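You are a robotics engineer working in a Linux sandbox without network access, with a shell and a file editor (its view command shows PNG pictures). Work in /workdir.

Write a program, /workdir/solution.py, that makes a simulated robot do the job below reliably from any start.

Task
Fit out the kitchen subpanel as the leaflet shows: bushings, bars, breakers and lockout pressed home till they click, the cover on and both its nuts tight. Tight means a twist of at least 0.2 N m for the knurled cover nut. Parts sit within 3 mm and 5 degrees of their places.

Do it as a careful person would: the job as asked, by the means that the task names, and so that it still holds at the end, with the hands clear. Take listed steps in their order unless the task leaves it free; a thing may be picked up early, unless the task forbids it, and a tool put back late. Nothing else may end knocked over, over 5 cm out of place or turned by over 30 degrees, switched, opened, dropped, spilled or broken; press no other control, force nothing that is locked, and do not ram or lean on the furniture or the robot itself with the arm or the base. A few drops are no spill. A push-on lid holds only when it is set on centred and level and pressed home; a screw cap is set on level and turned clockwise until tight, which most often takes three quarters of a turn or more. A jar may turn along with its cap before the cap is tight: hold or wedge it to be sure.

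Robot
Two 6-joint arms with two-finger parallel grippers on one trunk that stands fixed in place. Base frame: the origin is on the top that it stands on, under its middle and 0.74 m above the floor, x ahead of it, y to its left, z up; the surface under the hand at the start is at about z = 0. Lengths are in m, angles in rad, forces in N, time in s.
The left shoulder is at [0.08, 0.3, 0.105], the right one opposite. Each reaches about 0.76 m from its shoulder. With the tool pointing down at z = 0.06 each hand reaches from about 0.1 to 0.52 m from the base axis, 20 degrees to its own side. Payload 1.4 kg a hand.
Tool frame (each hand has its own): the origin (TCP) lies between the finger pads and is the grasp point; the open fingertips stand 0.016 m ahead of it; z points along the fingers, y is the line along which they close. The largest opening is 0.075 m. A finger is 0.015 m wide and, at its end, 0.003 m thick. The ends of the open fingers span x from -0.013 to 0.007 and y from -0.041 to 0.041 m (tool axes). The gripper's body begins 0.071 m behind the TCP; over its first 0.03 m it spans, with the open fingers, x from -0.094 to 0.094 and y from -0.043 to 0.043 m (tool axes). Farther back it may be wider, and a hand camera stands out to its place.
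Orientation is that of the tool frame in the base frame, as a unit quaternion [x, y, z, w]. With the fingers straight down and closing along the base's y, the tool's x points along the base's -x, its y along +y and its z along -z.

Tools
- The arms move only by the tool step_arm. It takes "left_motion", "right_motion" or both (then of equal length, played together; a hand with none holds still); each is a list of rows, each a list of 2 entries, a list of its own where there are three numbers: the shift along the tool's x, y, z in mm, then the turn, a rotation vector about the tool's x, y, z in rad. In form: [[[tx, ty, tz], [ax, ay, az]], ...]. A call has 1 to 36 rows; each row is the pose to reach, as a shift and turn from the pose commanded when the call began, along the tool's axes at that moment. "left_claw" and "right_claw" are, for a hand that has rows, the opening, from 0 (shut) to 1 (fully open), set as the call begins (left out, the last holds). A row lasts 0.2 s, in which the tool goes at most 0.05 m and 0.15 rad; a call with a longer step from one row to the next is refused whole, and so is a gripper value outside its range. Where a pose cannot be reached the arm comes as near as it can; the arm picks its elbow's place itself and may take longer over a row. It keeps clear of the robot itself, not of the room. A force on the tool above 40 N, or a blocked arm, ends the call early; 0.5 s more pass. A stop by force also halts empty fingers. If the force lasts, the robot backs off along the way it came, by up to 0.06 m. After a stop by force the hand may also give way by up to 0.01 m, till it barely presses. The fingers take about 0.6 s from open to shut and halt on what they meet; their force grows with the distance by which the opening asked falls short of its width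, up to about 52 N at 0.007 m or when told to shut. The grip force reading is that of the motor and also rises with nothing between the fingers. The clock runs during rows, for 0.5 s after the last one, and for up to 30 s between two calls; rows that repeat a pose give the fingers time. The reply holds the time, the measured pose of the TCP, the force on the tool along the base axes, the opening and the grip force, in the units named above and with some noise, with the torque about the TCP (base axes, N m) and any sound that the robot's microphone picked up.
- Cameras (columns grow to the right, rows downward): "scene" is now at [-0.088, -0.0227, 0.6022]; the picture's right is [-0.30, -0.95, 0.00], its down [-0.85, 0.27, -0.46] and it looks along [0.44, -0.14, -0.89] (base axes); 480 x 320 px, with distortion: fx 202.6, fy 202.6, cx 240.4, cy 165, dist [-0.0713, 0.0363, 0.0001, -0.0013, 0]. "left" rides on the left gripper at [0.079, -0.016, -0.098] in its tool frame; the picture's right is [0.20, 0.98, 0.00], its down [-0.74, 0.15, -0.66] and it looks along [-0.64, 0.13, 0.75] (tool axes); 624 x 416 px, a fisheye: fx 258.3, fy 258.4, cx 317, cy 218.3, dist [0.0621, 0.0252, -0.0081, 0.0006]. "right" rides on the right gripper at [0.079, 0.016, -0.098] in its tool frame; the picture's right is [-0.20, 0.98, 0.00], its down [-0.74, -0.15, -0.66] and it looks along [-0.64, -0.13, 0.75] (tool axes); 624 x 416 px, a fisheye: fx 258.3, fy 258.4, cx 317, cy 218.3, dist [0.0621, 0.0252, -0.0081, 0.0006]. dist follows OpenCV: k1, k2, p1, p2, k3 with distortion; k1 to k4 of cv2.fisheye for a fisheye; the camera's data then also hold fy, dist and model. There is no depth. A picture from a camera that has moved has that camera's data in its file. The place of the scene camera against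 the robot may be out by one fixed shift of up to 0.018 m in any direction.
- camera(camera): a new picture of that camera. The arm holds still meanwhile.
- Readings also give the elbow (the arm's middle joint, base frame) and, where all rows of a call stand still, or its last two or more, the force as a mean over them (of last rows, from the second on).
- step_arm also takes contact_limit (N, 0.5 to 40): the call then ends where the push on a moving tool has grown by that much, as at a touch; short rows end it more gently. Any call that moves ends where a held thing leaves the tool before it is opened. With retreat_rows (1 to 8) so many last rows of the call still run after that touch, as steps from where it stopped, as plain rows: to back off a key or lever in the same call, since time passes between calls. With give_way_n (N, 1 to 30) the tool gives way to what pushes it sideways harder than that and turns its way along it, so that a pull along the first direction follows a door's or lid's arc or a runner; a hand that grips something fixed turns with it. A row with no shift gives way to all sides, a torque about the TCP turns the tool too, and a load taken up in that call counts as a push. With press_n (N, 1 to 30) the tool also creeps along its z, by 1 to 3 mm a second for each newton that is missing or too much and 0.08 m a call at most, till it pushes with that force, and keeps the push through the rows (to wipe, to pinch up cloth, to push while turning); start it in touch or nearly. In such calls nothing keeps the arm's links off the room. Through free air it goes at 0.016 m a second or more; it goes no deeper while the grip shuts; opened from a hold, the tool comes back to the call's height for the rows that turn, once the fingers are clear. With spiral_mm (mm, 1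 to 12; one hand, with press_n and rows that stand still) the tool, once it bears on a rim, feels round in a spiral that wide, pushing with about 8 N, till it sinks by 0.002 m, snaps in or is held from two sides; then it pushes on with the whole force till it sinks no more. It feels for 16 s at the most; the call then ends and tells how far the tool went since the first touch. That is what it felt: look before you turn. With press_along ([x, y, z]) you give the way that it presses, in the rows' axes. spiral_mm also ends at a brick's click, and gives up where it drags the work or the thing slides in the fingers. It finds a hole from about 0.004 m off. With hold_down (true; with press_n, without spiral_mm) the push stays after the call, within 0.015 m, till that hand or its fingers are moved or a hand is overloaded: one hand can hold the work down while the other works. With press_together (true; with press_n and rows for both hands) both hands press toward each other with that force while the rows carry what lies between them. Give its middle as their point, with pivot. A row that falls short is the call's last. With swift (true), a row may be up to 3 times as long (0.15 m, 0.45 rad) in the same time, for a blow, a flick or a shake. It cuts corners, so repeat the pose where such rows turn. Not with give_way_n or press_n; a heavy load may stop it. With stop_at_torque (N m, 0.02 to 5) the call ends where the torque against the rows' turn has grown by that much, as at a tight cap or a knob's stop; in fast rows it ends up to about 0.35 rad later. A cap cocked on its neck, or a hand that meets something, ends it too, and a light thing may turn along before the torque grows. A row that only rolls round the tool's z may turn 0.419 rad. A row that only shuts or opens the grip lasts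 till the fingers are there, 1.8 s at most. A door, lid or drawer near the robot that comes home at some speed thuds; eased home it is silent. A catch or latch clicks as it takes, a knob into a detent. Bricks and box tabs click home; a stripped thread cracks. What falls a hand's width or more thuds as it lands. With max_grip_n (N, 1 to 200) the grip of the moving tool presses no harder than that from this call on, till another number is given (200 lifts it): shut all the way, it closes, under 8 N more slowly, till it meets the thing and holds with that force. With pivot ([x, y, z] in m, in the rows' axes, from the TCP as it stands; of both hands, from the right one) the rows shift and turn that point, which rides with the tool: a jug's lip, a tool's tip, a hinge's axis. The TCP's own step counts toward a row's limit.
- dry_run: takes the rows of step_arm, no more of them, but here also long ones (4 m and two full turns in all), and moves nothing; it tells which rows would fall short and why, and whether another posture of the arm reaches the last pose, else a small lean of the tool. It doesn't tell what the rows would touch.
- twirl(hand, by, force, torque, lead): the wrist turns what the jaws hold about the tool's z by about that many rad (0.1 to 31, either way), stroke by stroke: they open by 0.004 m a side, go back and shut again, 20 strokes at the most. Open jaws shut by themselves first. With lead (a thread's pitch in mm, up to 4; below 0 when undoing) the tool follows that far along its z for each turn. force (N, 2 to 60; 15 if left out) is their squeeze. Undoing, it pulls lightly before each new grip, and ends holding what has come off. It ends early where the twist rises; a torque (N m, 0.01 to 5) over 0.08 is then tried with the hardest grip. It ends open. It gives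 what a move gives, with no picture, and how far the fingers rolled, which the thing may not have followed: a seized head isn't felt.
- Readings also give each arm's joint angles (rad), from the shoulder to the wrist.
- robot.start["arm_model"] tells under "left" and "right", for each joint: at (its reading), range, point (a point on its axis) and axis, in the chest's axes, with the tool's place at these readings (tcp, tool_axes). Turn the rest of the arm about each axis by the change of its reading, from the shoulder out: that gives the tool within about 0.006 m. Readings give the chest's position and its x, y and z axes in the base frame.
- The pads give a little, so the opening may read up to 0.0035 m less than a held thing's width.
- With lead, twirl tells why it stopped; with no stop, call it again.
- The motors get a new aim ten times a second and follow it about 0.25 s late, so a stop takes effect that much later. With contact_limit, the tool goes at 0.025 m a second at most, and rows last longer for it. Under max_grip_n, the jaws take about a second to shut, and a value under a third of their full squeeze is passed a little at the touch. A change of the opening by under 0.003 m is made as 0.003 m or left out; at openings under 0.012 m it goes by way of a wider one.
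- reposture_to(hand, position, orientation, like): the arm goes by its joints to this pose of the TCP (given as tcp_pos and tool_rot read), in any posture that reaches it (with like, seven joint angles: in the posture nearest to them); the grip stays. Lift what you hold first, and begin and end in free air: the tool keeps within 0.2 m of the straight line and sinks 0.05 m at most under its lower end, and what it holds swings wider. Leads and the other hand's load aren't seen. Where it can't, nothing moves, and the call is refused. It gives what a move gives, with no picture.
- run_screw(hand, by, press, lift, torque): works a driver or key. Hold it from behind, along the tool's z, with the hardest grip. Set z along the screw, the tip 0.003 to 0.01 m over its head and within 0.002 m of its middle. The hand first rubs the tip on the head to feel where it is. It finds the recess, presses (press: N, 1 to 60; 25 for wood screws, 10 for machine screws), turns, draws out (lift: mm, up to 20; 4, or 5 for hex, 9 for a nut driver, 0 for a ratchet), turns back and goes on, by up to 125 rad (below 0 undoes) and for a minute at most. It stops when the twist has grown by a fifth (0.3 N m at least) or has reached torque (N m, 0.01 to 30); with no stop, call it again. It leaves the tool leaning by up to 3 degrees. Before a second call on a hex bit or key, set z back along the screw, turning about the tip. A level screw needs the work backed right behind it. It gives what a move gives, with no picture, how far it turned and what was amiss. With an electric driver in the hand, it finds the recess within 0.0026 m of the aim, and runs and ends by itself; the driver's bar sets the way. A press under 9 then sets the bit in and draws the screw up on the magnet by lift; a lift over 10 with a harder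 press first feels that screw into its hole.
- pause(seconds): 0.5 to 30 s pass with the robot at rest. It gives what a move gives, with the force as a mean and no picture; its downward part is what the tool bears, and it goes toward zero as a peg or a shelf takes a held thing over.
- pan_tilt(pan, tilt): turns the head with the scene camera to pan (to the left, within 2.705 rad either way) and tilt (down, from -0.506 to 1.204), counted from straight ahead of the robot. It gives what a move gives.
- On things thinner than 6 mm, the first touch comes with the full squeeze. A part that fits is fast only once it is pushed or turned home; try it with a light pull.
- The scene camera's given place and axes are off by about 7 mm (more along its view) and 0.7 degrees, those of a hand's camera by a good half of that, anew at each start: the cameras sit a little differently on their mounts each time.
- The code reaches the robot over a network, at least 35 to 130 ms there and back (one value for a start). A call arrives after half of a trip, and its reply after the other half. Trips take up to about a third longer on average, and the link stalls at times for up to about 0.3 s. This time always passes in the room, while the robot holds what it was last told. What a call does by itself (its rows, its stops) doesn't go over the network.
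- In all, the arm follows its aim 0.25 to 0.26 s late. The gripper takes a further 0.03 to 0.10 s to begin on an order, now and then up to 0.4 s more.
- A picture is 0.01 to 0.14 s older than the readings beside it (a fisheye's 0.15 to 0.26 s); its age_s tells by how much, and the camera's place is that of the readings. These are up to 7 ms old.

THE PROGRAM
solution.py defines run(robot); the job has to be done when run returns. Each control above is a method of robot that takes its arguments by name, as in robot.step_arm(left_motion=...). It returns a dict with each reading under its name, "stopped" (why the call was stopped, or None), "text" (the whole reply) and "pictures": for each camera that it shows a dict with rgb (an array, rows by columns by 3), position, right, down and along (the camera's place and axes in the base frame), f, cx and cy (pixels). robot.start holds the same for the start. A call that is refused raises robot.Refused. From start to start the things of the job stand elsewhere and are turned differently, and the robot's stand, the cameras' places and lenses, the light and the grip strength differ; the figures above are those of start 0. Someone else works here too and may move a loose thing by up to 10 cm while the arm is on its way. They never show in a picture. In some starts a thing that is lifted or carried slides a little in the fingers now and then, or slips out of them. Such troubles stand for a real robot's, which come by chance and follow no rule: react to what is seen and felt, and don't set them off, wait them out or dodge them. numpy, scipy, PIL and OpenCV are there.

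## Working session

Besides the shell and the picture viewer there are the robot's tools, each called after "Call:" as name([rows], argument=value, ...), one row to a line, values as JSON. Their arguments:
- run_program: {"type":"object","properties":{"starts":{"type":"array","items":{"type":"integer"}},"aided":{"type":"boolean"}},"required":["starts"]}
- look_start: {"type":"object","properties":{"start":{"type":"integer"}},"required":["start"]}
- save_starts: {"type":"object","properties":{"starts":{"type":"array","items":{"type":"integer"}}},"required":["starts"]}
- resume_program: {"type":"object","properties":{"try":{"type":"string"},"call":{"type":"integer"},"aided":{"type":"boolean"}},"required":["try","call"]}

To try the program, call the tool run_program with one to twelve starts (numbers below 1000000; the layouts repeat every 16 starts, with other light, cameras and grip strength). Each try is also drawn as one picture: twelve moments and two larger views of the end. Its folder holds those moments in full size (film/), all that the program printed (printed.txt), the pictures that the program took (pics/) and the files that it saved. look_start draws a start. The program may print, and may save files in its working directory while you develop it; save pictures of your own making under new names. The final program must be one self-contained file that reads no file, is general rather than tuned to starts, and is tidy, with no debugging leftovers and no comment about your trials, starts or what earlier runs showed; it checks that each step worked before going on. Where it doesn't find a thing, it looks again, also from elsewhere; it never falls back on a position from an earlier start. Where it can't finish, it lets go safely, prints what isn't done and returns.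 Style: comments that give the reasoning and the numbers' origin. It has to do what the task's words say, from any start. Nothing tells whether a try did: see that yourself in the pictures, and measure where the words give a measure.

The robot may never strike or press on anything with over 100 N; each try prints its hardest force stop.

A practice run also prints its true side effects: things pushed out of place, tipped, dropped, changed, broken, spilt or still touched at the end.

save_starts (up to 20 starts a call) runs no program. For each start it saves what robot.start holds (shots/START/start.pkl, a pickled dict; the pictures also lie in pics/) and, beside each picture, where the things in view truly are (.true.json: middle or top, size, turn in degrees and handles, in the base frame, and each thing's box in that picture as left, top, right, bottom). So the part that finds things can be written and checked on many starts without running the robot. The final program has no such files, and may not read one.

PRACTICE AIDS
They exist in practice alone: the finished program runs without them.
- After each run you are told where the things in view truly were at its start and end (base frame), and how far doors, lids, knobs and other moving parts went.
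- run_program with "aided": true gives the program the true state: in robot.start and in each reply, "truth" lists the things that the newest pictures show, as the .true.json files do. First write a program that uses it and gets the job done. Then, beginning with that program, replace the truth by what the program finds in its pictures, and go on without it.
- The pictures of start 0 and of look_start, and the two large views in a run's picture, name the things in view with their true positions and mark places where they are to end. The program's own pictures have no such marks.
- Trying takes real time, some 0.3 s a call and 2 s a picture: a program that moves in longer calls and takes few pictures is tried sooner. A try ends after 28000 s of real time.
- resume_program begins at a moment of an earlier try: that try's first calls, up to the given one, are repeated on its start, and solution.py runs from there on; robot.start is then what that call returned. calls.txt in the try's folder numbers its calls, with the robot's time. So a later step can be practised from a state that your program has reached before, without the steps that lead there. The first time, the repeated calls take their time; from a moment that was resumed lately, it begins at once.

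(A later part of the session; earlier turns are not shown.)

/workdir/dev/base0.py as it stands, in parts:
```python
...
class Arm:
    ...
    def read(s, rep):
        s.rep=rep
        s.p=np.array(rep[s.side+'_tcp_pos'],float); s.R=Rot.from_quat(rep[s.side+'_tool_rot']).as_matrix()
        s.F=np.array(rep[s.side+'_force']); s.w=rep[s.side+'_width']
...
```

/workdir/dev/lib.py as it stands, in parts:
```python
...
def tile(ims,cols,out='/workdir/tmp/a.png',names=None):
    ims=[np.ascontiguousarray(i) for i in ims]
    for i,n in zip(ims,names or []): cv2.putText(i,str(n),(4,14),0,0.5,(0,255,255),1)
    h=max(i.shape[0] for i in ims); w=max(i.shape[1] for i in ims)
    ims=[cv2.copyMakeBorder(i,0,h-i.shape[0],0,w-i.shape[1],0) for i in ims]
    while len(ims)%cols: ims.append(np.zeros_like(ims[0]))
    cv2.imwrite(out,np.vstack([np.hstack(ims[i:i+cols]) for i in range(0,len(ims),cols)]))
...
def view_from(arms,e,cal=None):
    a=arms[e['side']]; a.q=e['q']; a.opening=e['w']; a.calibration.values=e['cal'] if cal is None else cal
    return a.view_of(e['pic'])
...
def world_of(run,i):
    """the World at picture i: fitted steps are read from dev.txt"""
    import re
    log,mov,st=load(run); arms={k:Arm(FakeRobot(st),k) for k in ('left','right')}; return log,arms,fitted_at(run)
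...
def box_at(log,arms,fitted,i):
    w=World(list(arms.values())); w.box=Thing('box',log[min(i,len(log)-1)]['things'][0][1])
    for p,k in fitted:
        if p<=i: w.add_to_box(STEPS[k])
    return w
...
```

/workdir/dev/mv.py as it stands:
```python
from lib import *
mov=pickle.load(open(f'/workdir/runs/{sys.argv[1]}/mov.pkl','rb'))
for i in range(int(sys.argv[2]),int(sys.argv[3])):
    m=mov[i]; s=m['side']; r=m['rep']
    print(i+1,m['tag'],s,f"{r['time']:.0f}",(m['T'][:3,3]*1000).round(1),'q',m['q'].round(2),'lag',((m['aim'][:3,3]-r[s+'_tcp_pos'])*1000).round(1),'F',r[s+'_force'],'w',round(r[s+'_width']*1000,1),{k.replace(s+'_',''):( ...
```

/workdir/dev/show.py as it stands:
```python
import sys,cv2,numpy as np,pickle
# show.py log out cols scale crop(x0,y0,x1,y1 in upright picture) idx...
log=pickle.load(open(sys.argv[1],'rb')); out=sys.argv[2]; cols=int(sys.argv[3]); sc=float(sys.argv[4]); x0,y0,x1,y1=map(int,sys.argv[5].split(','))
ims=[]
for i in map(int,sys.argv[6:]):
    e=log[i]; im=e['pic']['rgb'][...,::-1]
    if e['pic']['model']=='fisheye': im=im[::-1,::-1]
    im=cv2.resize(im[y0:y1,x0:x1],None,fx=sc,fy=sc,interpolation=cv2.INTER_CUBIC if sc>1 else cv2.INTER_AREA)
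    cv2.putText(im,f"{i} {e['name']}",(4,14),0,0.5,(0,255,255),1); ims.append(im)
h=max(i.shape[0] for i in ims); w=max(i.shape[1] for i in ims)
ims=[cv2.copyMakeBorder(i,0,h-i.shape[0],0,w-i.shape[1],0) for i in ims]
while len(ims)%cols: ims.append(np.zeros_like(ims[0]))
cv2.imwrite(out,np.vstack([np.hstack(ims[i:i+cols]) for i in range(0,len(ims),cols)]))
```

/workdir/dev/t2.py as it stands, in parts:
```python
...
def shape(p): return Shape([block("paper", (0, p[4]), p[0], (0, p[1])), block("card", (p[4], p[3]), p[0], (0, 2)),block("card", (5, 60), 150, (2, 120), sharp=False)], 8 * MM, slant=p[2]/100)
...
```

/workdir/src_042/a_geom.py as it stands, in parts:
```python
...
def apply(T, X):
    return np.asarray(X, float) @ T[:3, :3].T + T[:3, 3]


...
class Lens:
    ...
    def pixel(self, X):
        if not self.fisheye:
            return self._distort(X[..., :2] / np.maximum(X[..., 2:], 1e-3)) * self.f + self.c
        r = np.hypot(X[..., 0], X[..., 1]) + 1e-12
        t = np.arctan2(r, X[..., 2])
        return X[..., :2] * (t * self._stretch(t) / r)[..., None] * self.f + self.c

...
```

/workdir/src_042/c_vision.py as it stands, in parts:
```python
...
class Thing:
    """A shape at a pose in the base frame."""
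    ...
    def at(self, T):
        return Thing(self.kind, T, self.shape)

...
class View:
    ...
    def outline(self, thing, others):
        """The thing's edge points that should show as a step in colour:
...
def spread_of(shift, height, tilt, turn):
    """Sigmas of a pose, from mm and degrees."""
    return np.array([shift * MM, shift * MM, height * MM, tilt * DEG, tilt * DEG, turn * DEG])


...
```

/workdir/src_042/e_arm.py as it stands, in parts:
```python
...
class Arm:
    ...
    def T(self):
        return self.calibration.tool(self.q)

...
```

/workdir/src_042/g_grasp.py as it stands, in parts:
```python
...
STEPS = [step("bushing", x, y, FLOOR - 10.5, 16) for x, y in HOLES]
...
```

```bash
cd /workdir/dev && python show.py ../runs/042_start257/log.pkl ../tmp/a.png 3 1 0,0,624,416 73 74 75 76 77 78 79 80 82; python mv.py 042_start257 234 250 | cut -c1-220
```

```text
235 align right 612 [ 374.6 -115.2   94.8] q [ 0.45  1.04 -1.03 -0.04  0.04 -0.47] lag [-0.7 -0.7  2.6] F [0.4, 0.0, -2.6] w 52.7 {'motion': 1} 
236 align right 613 [ 374.4 -114.8   95.1] q [ 0.45  1.04 -1.03 -0.04  0.04 -0.46] lag [-0.7 -0.8  3. ] F [-0.7, -0.2, -3.5] w 52.7 {'motion': 1} 
237 press right 616 [ 374.1 -114.8   82.6] q [ 0.45  1.05 -1.09  0.02  0.04 -0.47] lag [-0.5 -0.8 15.6] F [6.1, 2.0, 4.0] w 53.0 {'motion': 10, 'press_n': 5} 
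238 press right 617 [ 374.1 -114.8   82.6] q [ 0.45  1.05 -1.09  0.02  0.04 -0.47] lag [-0.6 -0.7 -1.2] F [5.1, 1.9, 4.0] w 53.0 {'motion': 5, 'press_n': 5} 
239 press right 618 [ 373.9 -114.7   82.6] q [ 0.45  1.05 -1.1   0.03  0.04 -0.47] lag [-0.4 -0.8 -4.2] F [-4.4, -2.4, -2.0] w 53.0 {'motion': 4, 'contact_limit': 1}  the force on the tool changed by as muc
240 press right 620 [ 373.5 -115.    81.6] q [ 0.45  1.06 -1.11  0.04  0.04 -0.47] lag [0.4 0.2 1.1] F [-0.5, -1.1, 11.9] w 53.0 {'motion': 7, 'press_n': 14} 
241 press right 622 [ 373.5 -115.1   81. ] q [ 0.45  1.06 -1.12  0.05  0.04 -0.47] lag [ 0.4  0.3 -2.7] F [-1.1, -0.4, 18.1] w 53.0 {'motion': 7, 'press_n': 21} 
242 press right 624 [ 372.  -115.9   78.5] q [ 0.45  1.07 -1.14  0.06  0.04 -0.46] lag [ 1.8  1.1 -2.7] F [2.1, 0.5, 26.6] w 53.0 {'motion': 7, 'press_n': 30} 
243 press right 626 [ 371.8 -116.    77.5] q [ 0.45  1.06 -1.14  0.06  0.04 -0.46] lag [ 2.   1.3 -8.7] F [2.3, -0.2, 26.8] w 53.0 {'motion': 4} 
244 press right 627 [ 371.6 -115.9   75.8] q [ 0.45  1.06 -1.14  0.07  0.04 -0.46] lag [ 2.2  1.2 -9. ] F [5.6, 1.4, 30.1] w 53.0 {'motion': 4} 
245 press right 628 [ 371.4 -115.8   75.2] q [ 0.45  1.06 -1.15  0.07  0.04 -0.46] lag [  2.3   1.1 -10.4] F [3.9, 1.2, 31.7] w 53.0 {'motion': 4} 
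246 press right 630 [ 374.  -114.8   82.2] q [ 0.45  1.05 -1.1   0.04  0.04 -0.46] lag [ -0.3   0.2 -17.4] F [-4.2, -1.7, 3.7] w 52.7 {'motion': 6, 'press_n': 3} 
247 press right 631 [ 374.7 -115.    82.6] q [ 0.45  1.05 -1.1   0.03  0.04 -0.46] lag [-0.8  0.2 -4.4] F [-4.5, -2.1, -0.9] w 52.7 {'motion': 4, 'contact_limit': 1}  the force on the tool changed by as muc
248 press right 632 [ 374.7 -115.2   82.2] q [ 0.45  1.05 -1.1   0.03  0.04 -0.46] lag [0.  0.2 0.4] F [-2.9, -1.8, 0.4] w 58.9 {'motion': 5, 'claw': 0.78} 
249 press right 634 [ 374.4 -115.2  112.6] q [ 0.45  1.05 -0.97 -0.09  0.04 -0.46] lag [ 0.4  0.1 -0.2] F [-3.6, -1.9, -1.6] w 58.9 {'motion': 5} 
250 check right 636 [335.4 -94.8 137.1] q [ 0.55  1.22 -1.12 -0.04  0.04 -0.55] lag [1.7 1.2 0.6] F [5.3, 2.3, 1.6] w 58.9 {'motion': 5} 
```

View /workdir/tmp/a.png

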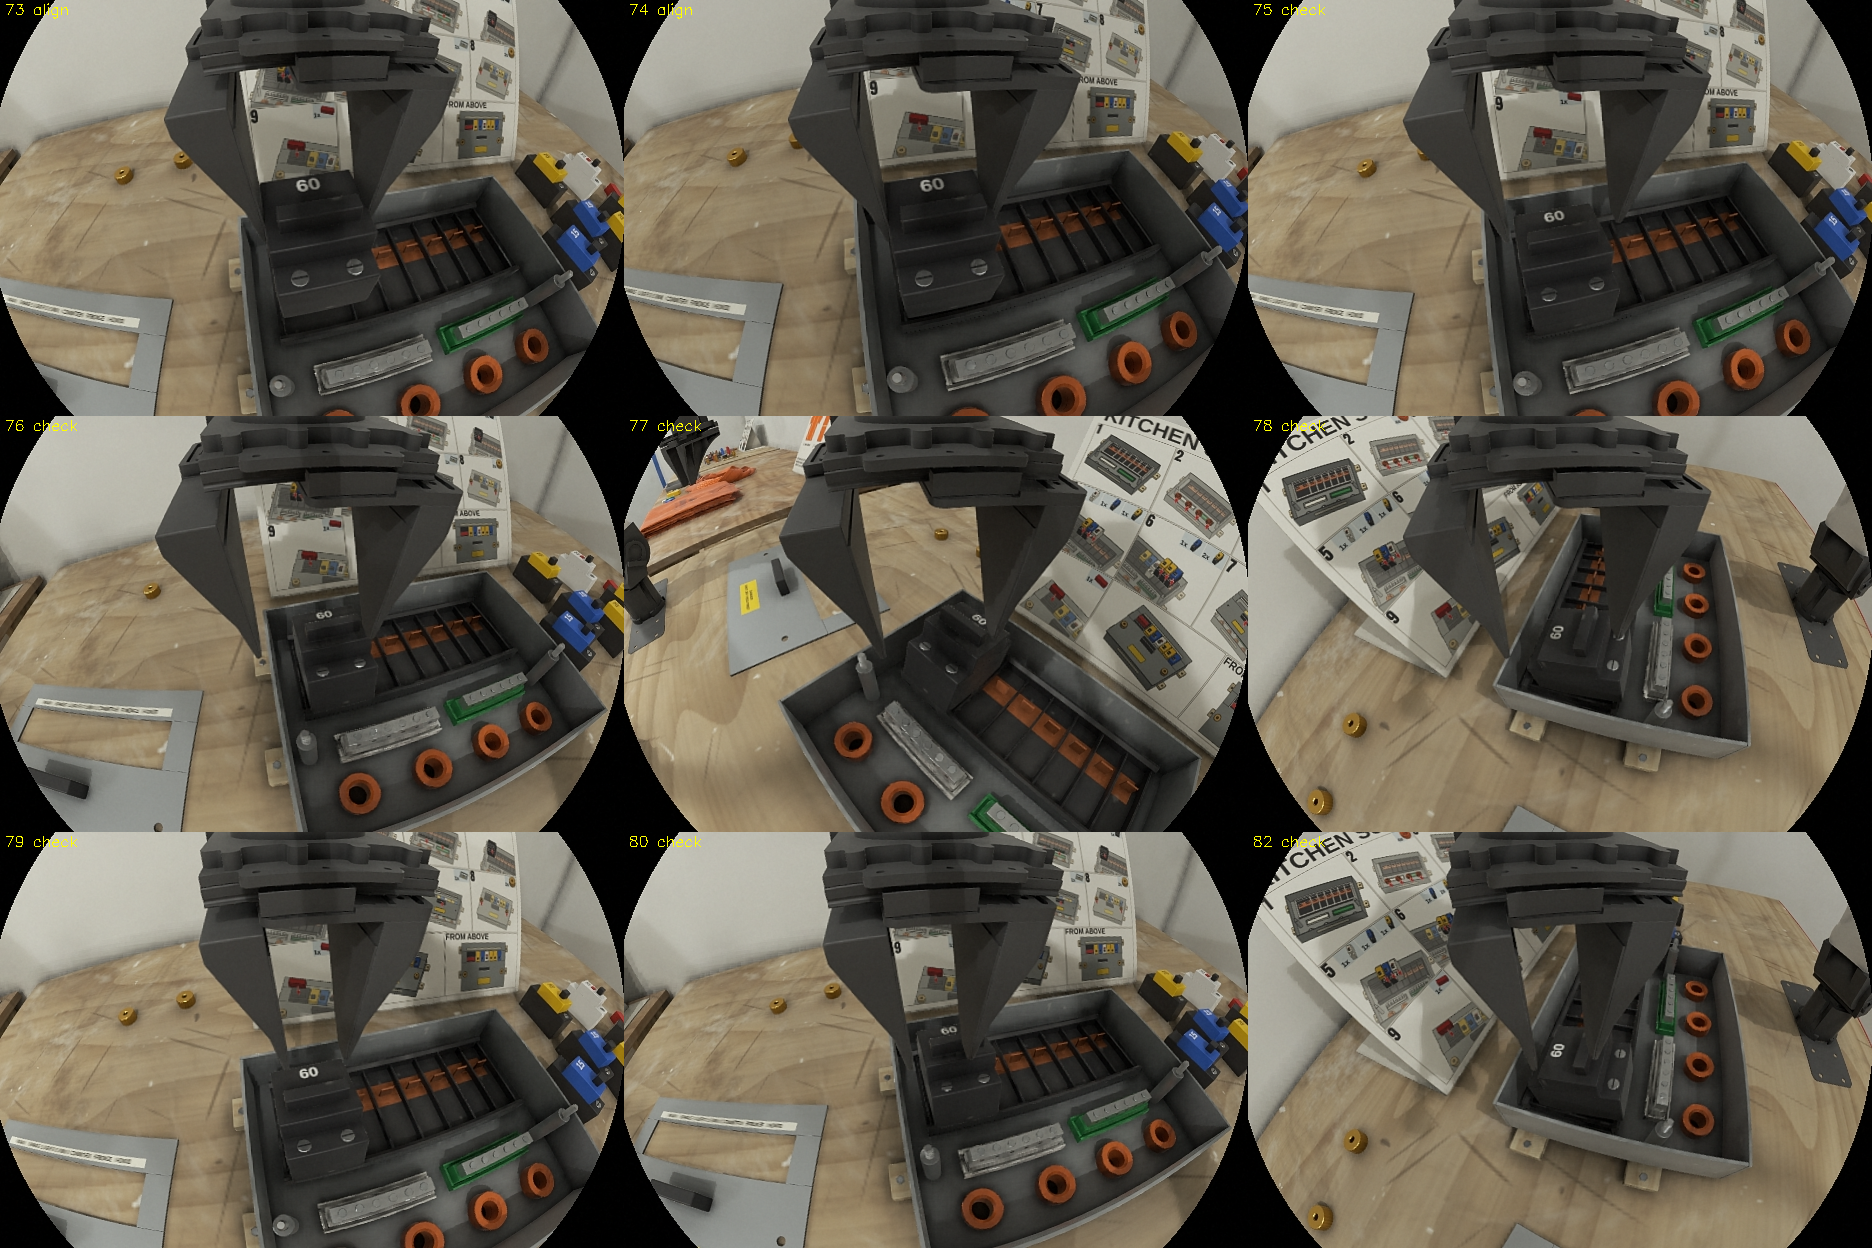

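```bash
cd /workdir/dev && cat t109.py; python t109.py 042_start257 main 71 72 73 74 75
```

```text
from lib import *
# t109 run kind idx... : crops with the pose after that look drawn
log,arms,fitted=world_of(sys.argv[1],0); kind=sys.argv[2]; ims=[]; names=[]
for i in map(int,sys.argv[3:]):
    e=log[i]; v=view_from(arms,e); nxt=log[i+1]
    Ts=[T for k,T in nxt['things'] if k==kind] or [T for k,T in e['things'] if k==kind] or [e['T']@e['held'][1]]
    t=Thing(kind,Ts[0]); uv=v.pixel(apply(t.T,t.shape.points)); c=(uv.min(0)+uv.max(0))/2; half=int(np.ptp(uv,axis=0).max()/2+25); sc=330/(2*half)
    for drawn in (0,1):
        im=cv2.getRectSubPix(v.rgb[...,::-1].copy(),(2*half,2*half),(float(c[0]),float(c[1]))); im=cv2.resize(im,None,fx=sc,fy=sc,interpolation=cv2.INTER_CUBIC); im=np.clip((np.maximum(im,0)/255.)**0.9*300,0,255).astype(np.uint8)
        if drawn:
            for p in v.pixel(apply(t.T,v.outline(t,[])[0])): cv2.circle(im,tuple(((p-c+half)*sc-0.5).round().astype(int)),1,(255,0,255),-1)
        ims.append(im[::-1,::-1]); names.append('%d z%.0f'%(i,t.foot/MM))
tile(ims,4,names=names)Traceback (most recent call last):
  File "/workdir/dev/t109.py", line 6, in <module>
    Ts=[T for k,T in nxt['things'] if k==kind] or [T for k,T in e['things'] if k==kind] or [e['T']@e['held'][1]]
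                                                                                                   ~~~~~~~~~^^^
TypeError: 'NoneType' object is not subscriptable
```

View /workdir/tmp/a.png

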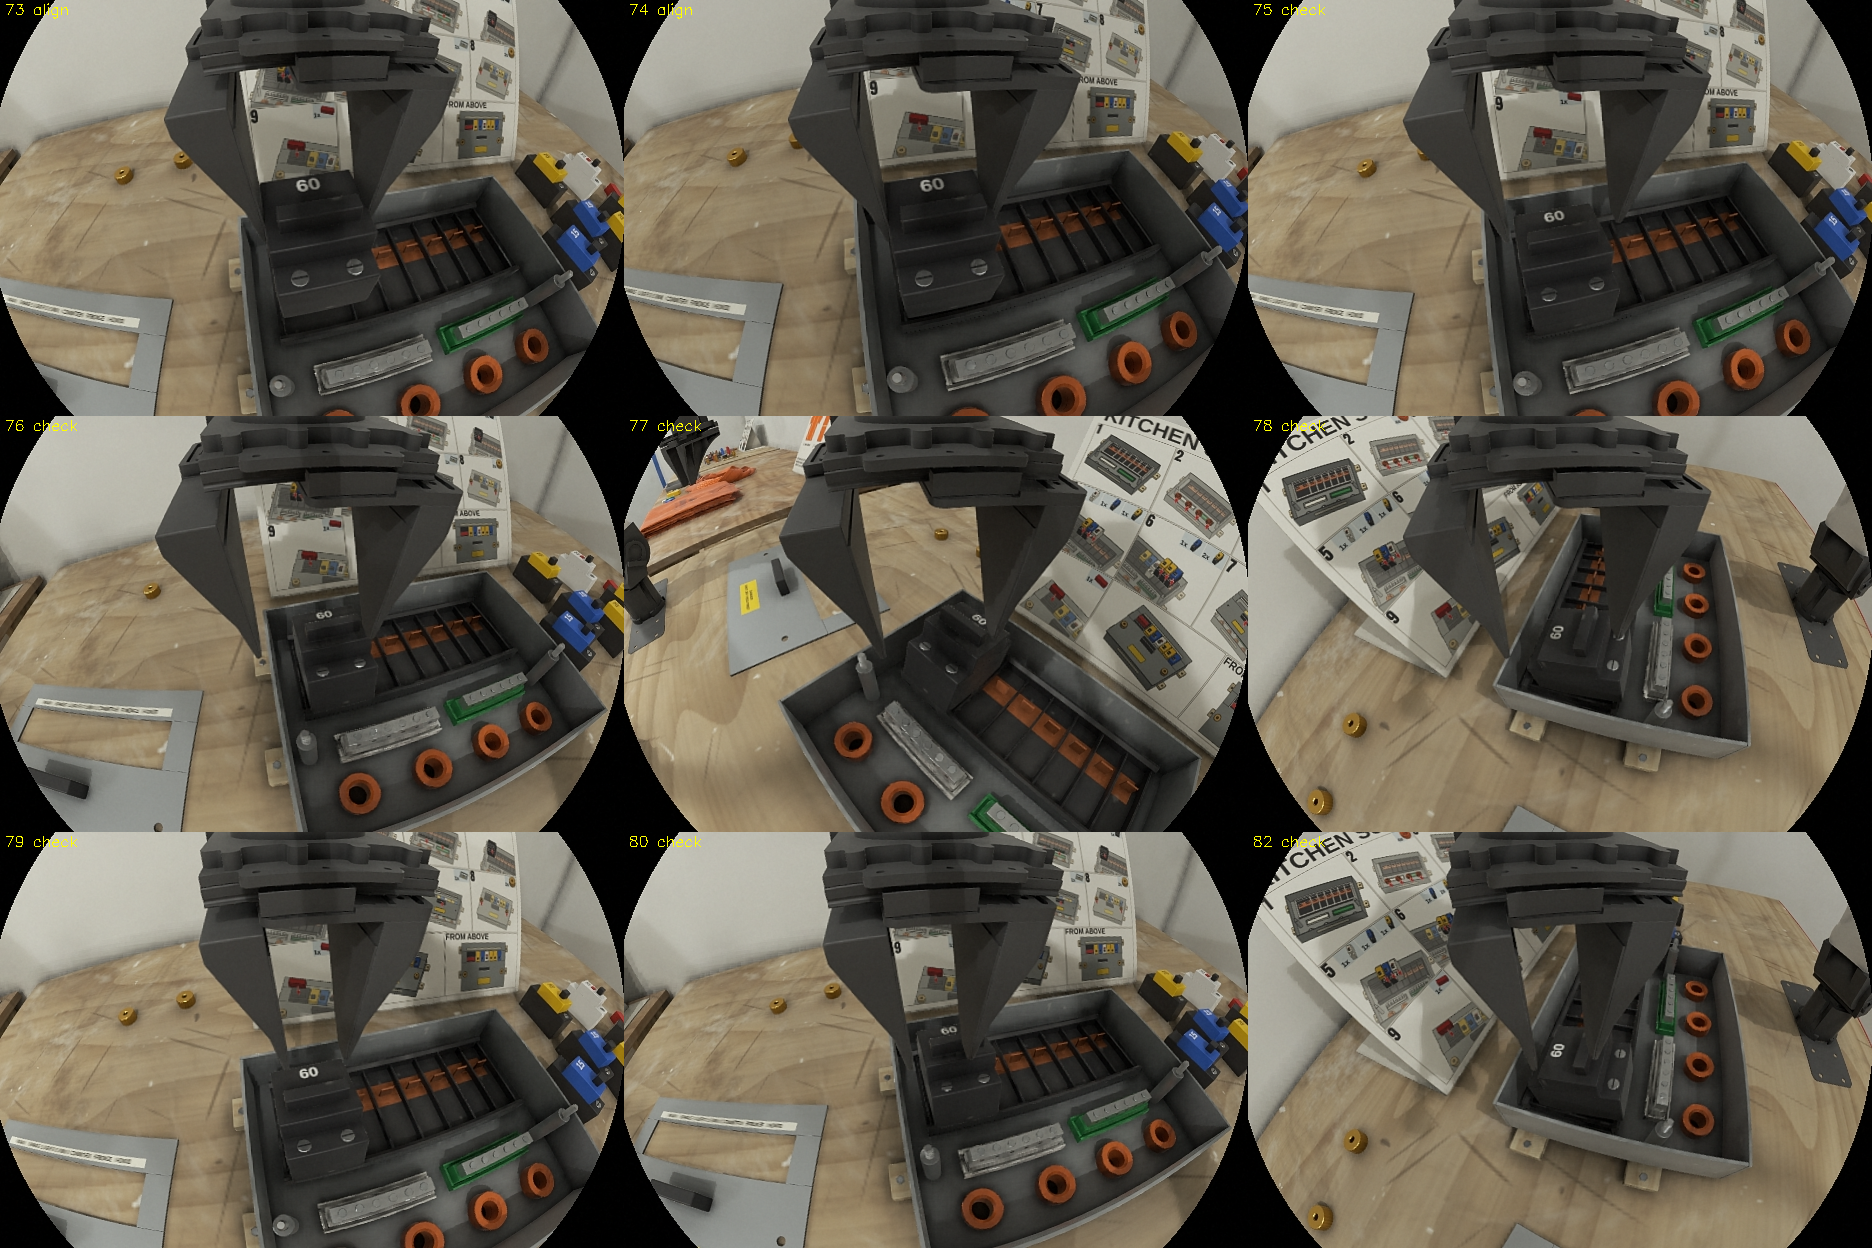

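```bash
cd /workdir/dev && cat > t122.py <<'E'
from lib import *
# t122 run step idx... : crop round the seat: plain, with held (magenta) or seat (cyan) and box (green) drawn
log,arms,fitted=world_of(sys.argv[1],0); stp=STEPS[int(sys.argv[2])]; ims=[]; names=[]
for i in map(int,sys.argv[3:]):
    e=log[i]; v=view_from(arms,e); w=box_at(log,arms,fitted,i)
    held=[Thing(e['held'][0],e['T']@e['held'][1])] if e['held'] else []
    fit=v.fit(w.box,held or [Thing(stp.kind,w.box.T@stp.seat)],spread_of(6,6,1.5,1.5),(8,5,3,2,2)); box=w.box.at(fit.T)
    t=held[0] if held else Thing(stp.kind,box.T@stp.seat)
    uv=v.pixel(apply(t.T,t.shape.points)); c=(uv.min(0)+uv.max(0))/2; half=int(np.ptp(uv,axis=0).max()/2+35); sc=460/(2*half)
    for drawn in (0,1):
        im=cv2.getRectSubPix(v.rgb[...,::-1].copy(),(2*half,2*half),(float(c[0]),float(c[1]))); im=cv2.resize(im,None,fx=sc,fy=sc,interpolation=cv2.INTER_CUBIC); im=np.clip((np.maximum(im,0)/255.)**0.7*400,0,255).astype(np.uint8)
        if drawn:
            for th,o,col in ((t,[box],(255,0,255) if held else (255,255,0)),(box,[t],(0,255,0))):
                for p in v.pixel(apply(th.T,v.outline(th,o)[0])): cv2.circle(im,tuple(((p-c+half)*sc-0.5).round().astype(int)),1,col,-1)
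        ims.append(im[::-1,::-1]); names.append('%d %.2f'%(i,fit.share))
tile(ims,4,names=names)
E
python t122.py 042_start257 6 73 74 75 78
```

```text
(no output)
```

View /workdir/tmp/a.png

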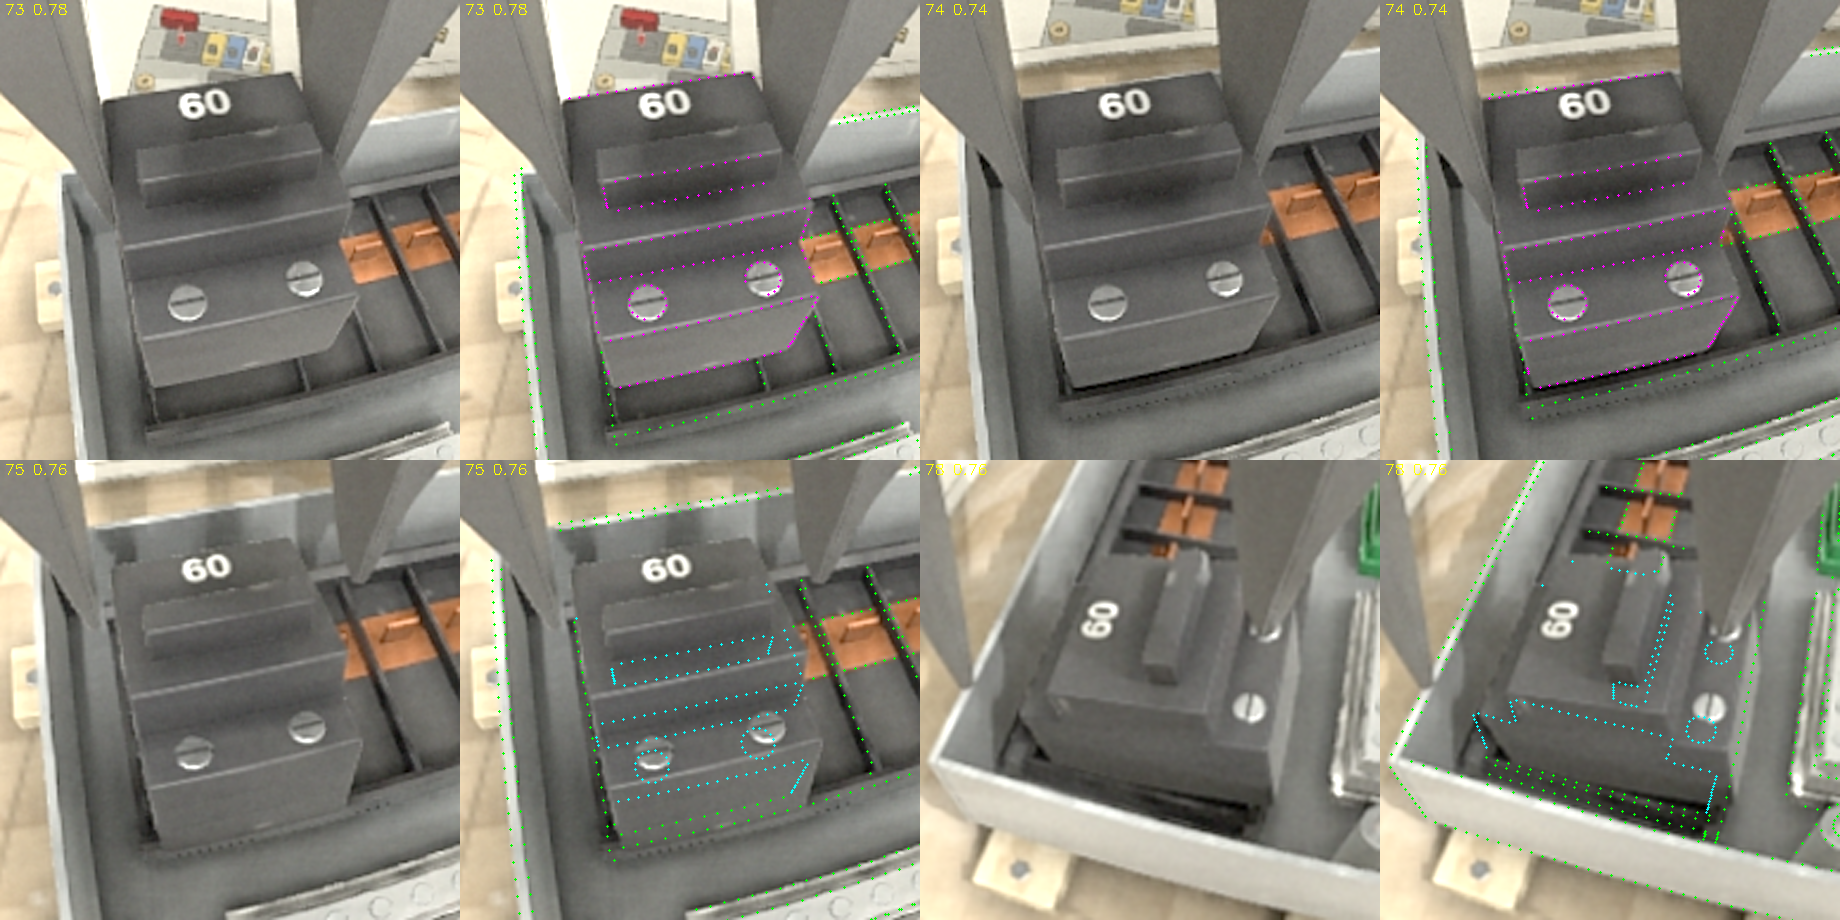

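```bash
cd /workdir; cat > /tmp/snap.py <<'E'
import re,glob,sys,collections
S=collections.defaultdict(lambda:collections.Counter()); ex=[]; H=collections.defaultdict(list)
for d in sorted(glob.glob('/workdir/runs/0[234]*')):
    if int(d.split('/')[-1][:3]) not in (26,28,31,36,42): continue
    try: L=open(d+'/dev.txt').read().split('\n')
    except: continue
    kind=None; seq=[]
    for i,l in enumerate(L):
        if '=====' in l: kind=l.split('=====')[1].split()[1]; kind='brk' if kind in('yellow','blue','white') else kind; seq=[]
        if kind in('neutral','ground','nut','cover',None): continue
        t=l.split(']',1)[-1].strip()
        if t.startswith(('lowered','press','nudge','on top','check','TROUBLE')) or 'heard' in t: seq.append(t)
        if t.startswith('DONE'):
            top=any(s.startswith('on top') for s in seq); n=sum(s.startswith('lowered') for s in seq); nud=sum(s.startswith('nudge') for s in seq)
            S[kind][('top' if top else 'grip', 'peck' if n>1 else '', 'nudge' if nud else '')]+=1
            if top: ex.append((d.split('/')[-1],kind,[s[:60] for s in seq if s.startswith(('lowered','check','on top','TROUBLE'))][:5]))
for k in S: print(k,dict(S[k]))
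for e in ex: print(e)
E
python /tmp/snap.py | cut -c1-330
```

```text
bushing {('grip', '', ''): 229, ('grip', 'peck', ''): 5}
main {('grip', '', ''): 53, ('grip', '', 'nudge'): 1, ('top', 'peck', 'nudge'): 1}
brk {('grip', '', ''): 315, ('grip', '', 'nudge'): 6, ('top', '', 'nudge'): 6, ('top', 'peck', 'nudge'): 1, ('grip', 'peck', ''): 2}
lockout {('grip', '', ''): 45, ('grip', 'peck', ''): 9}
('026_start208', 'brk', ['lowered (0, 0) [-0.5  0.9  0.8  0.2 -0.4  0.1] [-0.6 -0.1  1', 'check 0.85 133 [-0.5  1.   2.2  0.7 -0.2  0.7]', 'on top [-1.2 -0.4  0.5] [-4.6 -1.2 -0.2]', 'check 0.9 151 [-0.6  0.7  1.2  0.8  0.   0.5]'])
('028_start214', 'brk', ['lowered (0, 0) [ 0.   0.1 10.7  0.1 -0.4  0. ] [-0.6  1.2 -0', 'lowered (2.2, 0.0) [ 5.6  1.1  3.7  0.4 -0.8  0.1] [-4.8  1.', 'check 0.89 144 [-0.  -0.   1.2  0.2  0.3 -0. ]', 'on top [-0.7 -0.2  0.7] [-5.3  0.2  0. ]', 'check 0.94 128 [-0.  -0.4  0.3 -0.1  0.1 -0.2]'])
('028_start217', 'brk', ['TROUBLE the yellow has slipped out', 'lowered (0, 0) [-0.   0.3  1.4  0.3 -0.3 -0.1] [-2.4  0.  -0', 'check 0.92 156 [-0.3  0.3  2.2  0.2 -0.7 -0.6]', 'on top [-1.  -0.1  1.8] [0.2 0.4 2.2]', 'check 0.92 154 [ 0.   0.1  1.2  0.1 -0.6 -0.9]'])
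('028_start220', 'brk', ['lowered (0, 0) [-0.1  0.3  1.8  0.  -0.2 -0. ] [-2.1 -0.7  0', 'check 0.89 144 [-0.5  1.   2.5  0.8 -0.6 -0.3]', 'on top [0.  0.  1.9] [0.1 0.2 0.1]', 'check 0.89 147 [-0.2  0.5  1.5  0.5 -0.5 -0.6]'])
('036_start1046', 'brk', ['lowered (0, 0) [ 0.8 -0.1  1.9  0.1 -0.4  0.1] [0.8 0.3 4.7]', 'check 0.89 145 [ 0.4 -0.1  1.   0.3  0.3  0.1]', 'on top [-0.8  0.6  0.8] [1.7 0.1 2.3]', 'check 0.96 137 [-0.2 -0.2  0.4  0.2  0.2 -0.2]'])
('036_start240', 'brk', ['lowered (0, 0) [-0.5 -0.4  1.4  0.  -0.4 -0. ] [-4.9 -4.3 -2', 'check 0.91 141 [-0.6  1.2  2.2  0.8 -0.2 -0.2]', 'on top [-0.6 -0.3  1.5] [-5.1 -2.6 -1.2]', 'check 0.93 141 [-0.2  0.6  1.4  0.3 -0.4 -0.5]'])
('042_start245', 'brk', ['lowered (0, 0) [ 0.3  0.3  0.6  0.  -0.3 -0.2] [-1.7 -1.2  0', 'check 0.86 145 [-0.3 -0.7  1.7 -0.6 -0.2 -0.7]', 'on top [-1.2 -0.8  0.6] [-1.4  0.3  0.3]', 'check 0.93 135 [-0.5 -0.7  0.6 -0.5  0.3 -1. ]'])
('042_start257', 'main', ['lowered (0, 0) [ 0.1  0.3  3.   0.2 -0.6 -0.1] [-4.4 -2.4 -2', 'check 0.36 163 [-0.2 -1.8 -1.4  0.5  0.2  0.5]', 'check 0.38 177 [-1.6  1.2  4.8 -0.7  0.  -0.4]', 'check 0.44 190 [ 2.3  3.9 -2.6  1.6  0.8  0.6]', 'check 0.6 151 [-1.1 -1.3  5.7 -0.   1.6  5.1]'])
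```

```bash
cd /workdir/dev && N=200 python sum.py 042_start248 345 410 | grep -v "ckpt\|note right stopped in row . (right hand): the force on the tool changed" | cut -c1-150; python mv.py 042_start248 115 141 | cut -c1-190
```

```text
## 042_start248
[347s p40 m112] at grasp [ 0.7 -0.2 1.1] [0.4 2.5 0.3]
[349s p40 m113] gripped 26.6 29 [ 0.6 -0.1 1. ] [0.5 0.9 1.8]
[349s p41 m113] hold 0.21 29 [-1.2 -0.5 -0.6 -0. 0. -0. ]
[358s p42 m115] held 401 0.70 [ 0.3 -0.3 -1.1] 0.70 [ 0.3 -0.2 -1.1] 26.6
[358s p42 m115] box 0.8 461 [-0.7 -0.7 -0.4 -0. 0.2 0.1]
[358s p42 m115] align bushing 16 [ 1.3 -0.8 0.5 -0.4 0.1 -0.4]
[364s p42 m120] lowered (0, 0) [-1.5 8.4 11.7 2. 0.3 0.4] [-0.1 1.4 0.2]
[372s p43 m127] lowered (0.6, -2.1) [ 0.2 4.8 11.6 1.6 0.1 0.1] [-1.2 0.2 -0.5]
[379s p44 m133] lowered (-0.6, 2.1) [-1.7 8.5 11.8 1.6 0.3 0.2] [-1.2 0.3 0.5]
[387s p45 m140] lowered (1.7, 0.5) [ 1.2 6.4 11.6 1.2 0.3 -0.1] [0.2 0.5 0.9]
[394s p46 m147] lowered (-1.7, -0.5) [-2.6 6.2 11.7 1.5 0.1 0.4] [-0.9 0.4 0.4]
[402s p47 m153] lowered (1.2, -4.2) [ 0.7 -3.6 3.6 0.1 0.2 0.4] [3.5 2. 1.8]
[404s p47 m154] press 14 [ 0.5 0.5 36.1] [ 9.2 5.2 15.6] 26.6
[406s p47 m155] press 21 [-0.2 0.4 35.2] [13.5 7.9 21.6] 26.6
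[408s p47 m156] note right stopped in row 4: the force on the tool passed its limit at 41 N ['heard: snap', 'stopped in row 4: the force on the tool p
[408s p47 m156] press 30 [ 2.3 0.9 35.8] [8.3 3.6 9.9] 26.6
116 align right 359 [ 265.7 -289.9   54.8] q [ 0.25  1.22 -1.65 -0.01 -0.16  0.28] lag [-1.  -0.9  0.2] F [-1.6, 0.3, -0.7] w 26.6 {'motion': 1} 
117 align right 360 [ 265.6 -288.9   54.9] q [ 0.25  1.22 -1.65 -0.01 -0.16  0.28] lag [-1.6 -1.6  0.7] F [1.6, -0.2, -0.6] w 26.6 {'motion': 1} 
118 align right 360 [ 264.5 -289.4   55.4] q [ 0.25  1.22 -1.66 -0.01 -0.16  0.29] lag [-1.1 -1.6  0.6] F [0.9, -0.5, 0.2] w 26.6 {'motion': 1} 
119 press right 363 [ 259.6 -292.1   50. ] q [ 0.25  1.21 -1.68 -0.   -0.17  0.29] lag [4.  1.2 6.1] F [1.8, 0.8, 6.6] w 26.6 {'motion': 10, 'press_n': 5} 
120 press right 364 [ 258.2 -292.7   51.1] q [ 0.25  1.21 -1.68 -0.01 -0.17  0.29] lag [ 5.4  1.8 -5.9] F [-0.1, 1.4, 0.2] w 26.6 {'motion': 4, 'contact_limit': 1}  the force on the tool cha
121 press right 365 [ 259.8 -291.9   52.9] q [ 0.25  1.22 -1.67 -0.01 -0.17  0.28] lag [-1.6 -0.8  2.4] F [0.0, -0.1, -1.8] w 26.6 {'motion': 1} 
122 press right 366 [ 267.3 -289.2   54.3] q [ 0.25  1.22 -1.65 -0.01 -0.16  0.28] lag [-0.5  0.8  1.2] F [0.0, 0.5, -0.9] w 26.6 {'motion': 3} 
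123 press right 367 [ 267.5 -288.7   55. ] q [ 0.25  1.22 -1.65 -0.01 -0.16  0.28] lag [-1.2  0.8  1.3] F [3.3, 0.9, 0.1] w 26.6 {'motion': 1} 
124 press right 368 [ 268.  -288.4   55.5] q [ 0.25  1.22 -1.64 -0.01 -0.16  0.28] lag [-2.3  0.6  1.1] F [-2.7, -1.9, -1.0] w 26.6 {'motion': 1} 
125 press right 368 [ 267.3 -288.    55.4] q [ 0.25  1.22 -1.65 -0.01 -0.16  0.28] lag [-2.6  0.1  1.2] F [2.0, -0.3, 0.6] w 26.6 {'motion': 1} 
126 press right 371 [ 262.9 -290.    49.9] q [ 0.25  1.2  -1.67 -0.   -0.16  0.28] lag [1.9 2.2 6.8] F [1.7, 0.9, 7.7] w 26.6 {'motion': 10, 'press_n': 5} 
127 press right 372 [ 261.1 -290.3   50.9] q [ 0.25  1.2  -1.67 -0.01 -0.16  0.28] lag [ 3.8  2.5 -6.2] F [-1.2, 0.2, -0.5] w 26.6 {'motion': 4, 'contact_limit': 1}  the force on the tool ch
128 press right 373 [ 263.5 -289.7   52.7] q [ 0.25  1.2  -1.66 -0.01 -0.16  0.28] lag [-2.4 -0.6  2.6] F [0.1, 0.0, -2.1] w 26.6 {'motion': 1} 
129 press right 374 [ 264.9 -290.6   54.1] q [ 0.24  1.22 -1.66 -0.01 -0.16  0.29] lag [-1.9 -0.1  1.4] F [2.2, 0.8, -1.0] w 26.6 {'motion': 1} 
130 press right 374 [ 262.  -291.5   55.3] q [ 0.24  1.24 -1.67 -0.   -0.16  0.28] lag [-0.6  0.7  1.2] F [4.1, 0.8, -0.9] w 26.6 {'motion': 1} 
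131 press right 375 [ 262.4 -290.7   55.7] q [ 0.25  1.24 -1.67 -0.   -0.16  0.28] lag [-0.2  0.5  1. ] F [-2.6, -0.2, -1.6] w 26.6 {'motion': 1} 
132 press right 378 [ 258.8 -292.8   50. ] q [ 0.24  1.22 -1.69  0.   -0.17  0.28] lag [3.5 2.7 6.8] F [1.9, 2.5, 7.2] w 26.6 {'motion': 10, 'press_n': 5} 
133 press right 379 [ 258.  -293.    51.1] q [ 0.25  1.22 -1.69 -0.   -0.17  0.28] lag [ 4.4  2.9 -6.2] F [-1.2, 0.3, 0.5] w 26.6 {'motion': 4, 'contact_limit': 1}  the force on the tool cha
134 press right 380 [ 260.2 -293.1   52.5] q [ 0.24  1.22 -1.68 -0.01 -0.17  0.28] lag [-2.3  0.1  2.9] F [-0.5, 0.2, -2.7] w 26.6 {'motion': 1} 
135 press right 381 [ 264.5 -287.9   54.9] q [ 0.25  1.22 -1.66 -0.01 -0.16  0.28] lag [-0.6 -0.2  0.5] F [4.8, 1.0, -0.5] w 26.6 {'motion': 2} 
136 press right 382 [ 264.2 -287.8   54.6] q [ 0.25  1.22 -1.66 -0.01 -0.16  0.28] lag [-0.7 -0.4  1.3] F [0.9, -1.0, -0.1] w 26.6 {'motion': 1} 
137 press right 382 [ 264.4 -288.3   54.6] q [ 0.25  1.22 -1.66 -0.01 -0.16  0.28] lag [-1.1 -0.   1.9] F [-2.1, -1.7, -1.0] w 26.6 {'motion': 1} 
138 press right 383 [ 264.5 -288.1   54.8] q [ 0.25  1.23 -1.66 -0.01 -0.16  0.28] lag [-1.6 -0.1  2.4] F [1.1, -0.4, -0.2] w 26.6 {'motion': 1} 
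139 press right 386 [ 259.7 -289.7   50. ] q [ 0.25  1.22 -1.68  0.   -0.16  0.27] lag [3.3 1.6 7.3] F [0.9, 0.4, 6.8] w 26.6 {'motion': 10, 'press_n': 5} 
140 press right 387 [ 259.1 -289.7   50.9] q [ 0.25  1.21 -1.68 -0.   -0.16  0.27] lag [ 4.   1.6 -5.9] F [0.2, 0.5, 0.9] w 26.6 {'motion': 4, 'contact_limit': 1}  the force on the tool chan
141 press right 387 [ 260.9 -289.4   52.7] q [ 0.25  1.22 -1.67 -0.01 -0.16  0.27] lag [-1.9 -0.3  2.7] F [-0.6, -1.2, -1.6] w 26.6 {'motion': 1} 
```

```bash
cd /workdir/dev && N=200 python sum.py 042_start248 235 350 | grep -v "ckpt\|note right stopped in row . (right hand): the force on the tool changed" | cut -c1-150; python t122.py 042_start248 3 40 41; cp ../tmp/a.png ../tmp/b.png; python t109.py 042_start248 bushing 37 38 39 2>&1 | tail -1; python show.py ../runs/042_start248/log.pkl ../tmp/a.png 3 1 0,0,624,416 38 39 40
```

```text
## 042_start248
[246s p30 m76] pick right bushing 76 [-0.7 0.1 0.2 0. 0. 0. ] z 0.4 cost 0.47 lean 0.1 0.0 play 8.0 0
[248s p31 m77] see bushing -0.43 0.02 74 0.17 [ 1.7 0.1 -0.1 -0. 0. -0. ]
[248s p31 m77] new bushing [ 0.172 -0.301 0. ] 0 up [-0. 0. 1.] 0.4
[248s p31 m77] TROUBLE the bushing isn't where it was
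[269s p34 m80] see main -0.08 0.64 137 0.26 [-1.7 1.7 0.5 -0.5 0.3 -0.6]
[269s p34 m80] pick right bushing 76 [-0.5 0.4 1.3 0. 0. 0. ] z -0.7 cost 0.85 lean 0.0 0.0 play 4.0 0
[272s p35 m81] see main -0.25 0.47 56 0.23 [-1.2 0.5 0.4 0.1 -0. 0.9]
[272s p35 m81] pick right bushing 20 [-0.6 0.1 -0.9 0. 0. 0. ] z -1.5 cost 0.85 lean 0.0 0.0 play 4.0 0
[279s p35 m84] at grasp [0.1 0.4 0.8] [0.6 0. 0.7]
[281s p35 m85] gripped 26.7 29 [-0.4 0.1 0.6] [1.8 0.1 2.6]
[281s p36 m85] hold 0.92 49 [ 0.5 -0.2 0.3 -0. -0. 0. ]
[287s p37 m87] held 489 0.73 [ 0.3 -0.5 0.3] 0.73 [ 0.4 -0.8 1. ] 26.7
[287s p37 m87] box 0.78 693 [-1.1 0.9 -0.3 -0.1 0.1 0.2]
[287s p37 m87] align bushing 16 [0.5 1.3 1.9 0.2 0.1 0.1]
[297s p37 m94] lowered (0, 0) [ 0.4 -0.8 1.4 -0.2 -0.3 -0.4] [-1.3 0.3 2.5]
[299s p37 m95] press 14 [ 0.3 -0.7 34.5] [ 1.6 -0.5 15.7] 26.7
[301s p37 m96] press 21 [-0.1 -0.4 34. ] [ 1.2 -0.8 21.7] 26.7
[303s p37 m97] note right None ['heard: snap']
[303s p37 m97] press 30 [-2.5 -1.3 29.8] [ 2. -1.9 26.4] 26.7
[309s p38 m101] box 0.85 889 [-0.8 0.5 0.1 -0.1 0.1 0.1]
[309s p38 m101] check 0.81 64 [ 0.7 -0.4 -0.4 0.2 0. 0. ]
[309s p38 m101] DONE bushing in place 1
[309s p38 m101] ===== 3 bushing cpu 100
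[321s p39 m102] new main [ 0.426 -0.434 0.001] 5 up [-0. 0. 1.] 1.1
[321s p39 m102] pick right bushing 73 [ 0.9 -1.5 1.1 0. 0. 0. ] z 2.6 cost 1.68 lean 0.5 0.0 play 4.0 0
[332s p40 m103] pick right bushing 20 [ 0.1 0.4 -0.7 0. 0. 0. ] z 1.9 cost 1.68 lean 0.5 0.0 play 4.0 0
[344s p40 m109] bench -1.0 [ 1. -2.8 0. ]
[347s p40 m112] at grasp [ 0.7 -0.2 1.1] [0.4 2.5 0.3]
[349s p40 m113] gripped 26.6 29 [ 0.6 -0.1 1. ] [0.5 0.9 1.8]
[349s p41 m113] hold 0.21 29 [-1.2 -0.5 -0.6 -0. 0. -0. ]
```

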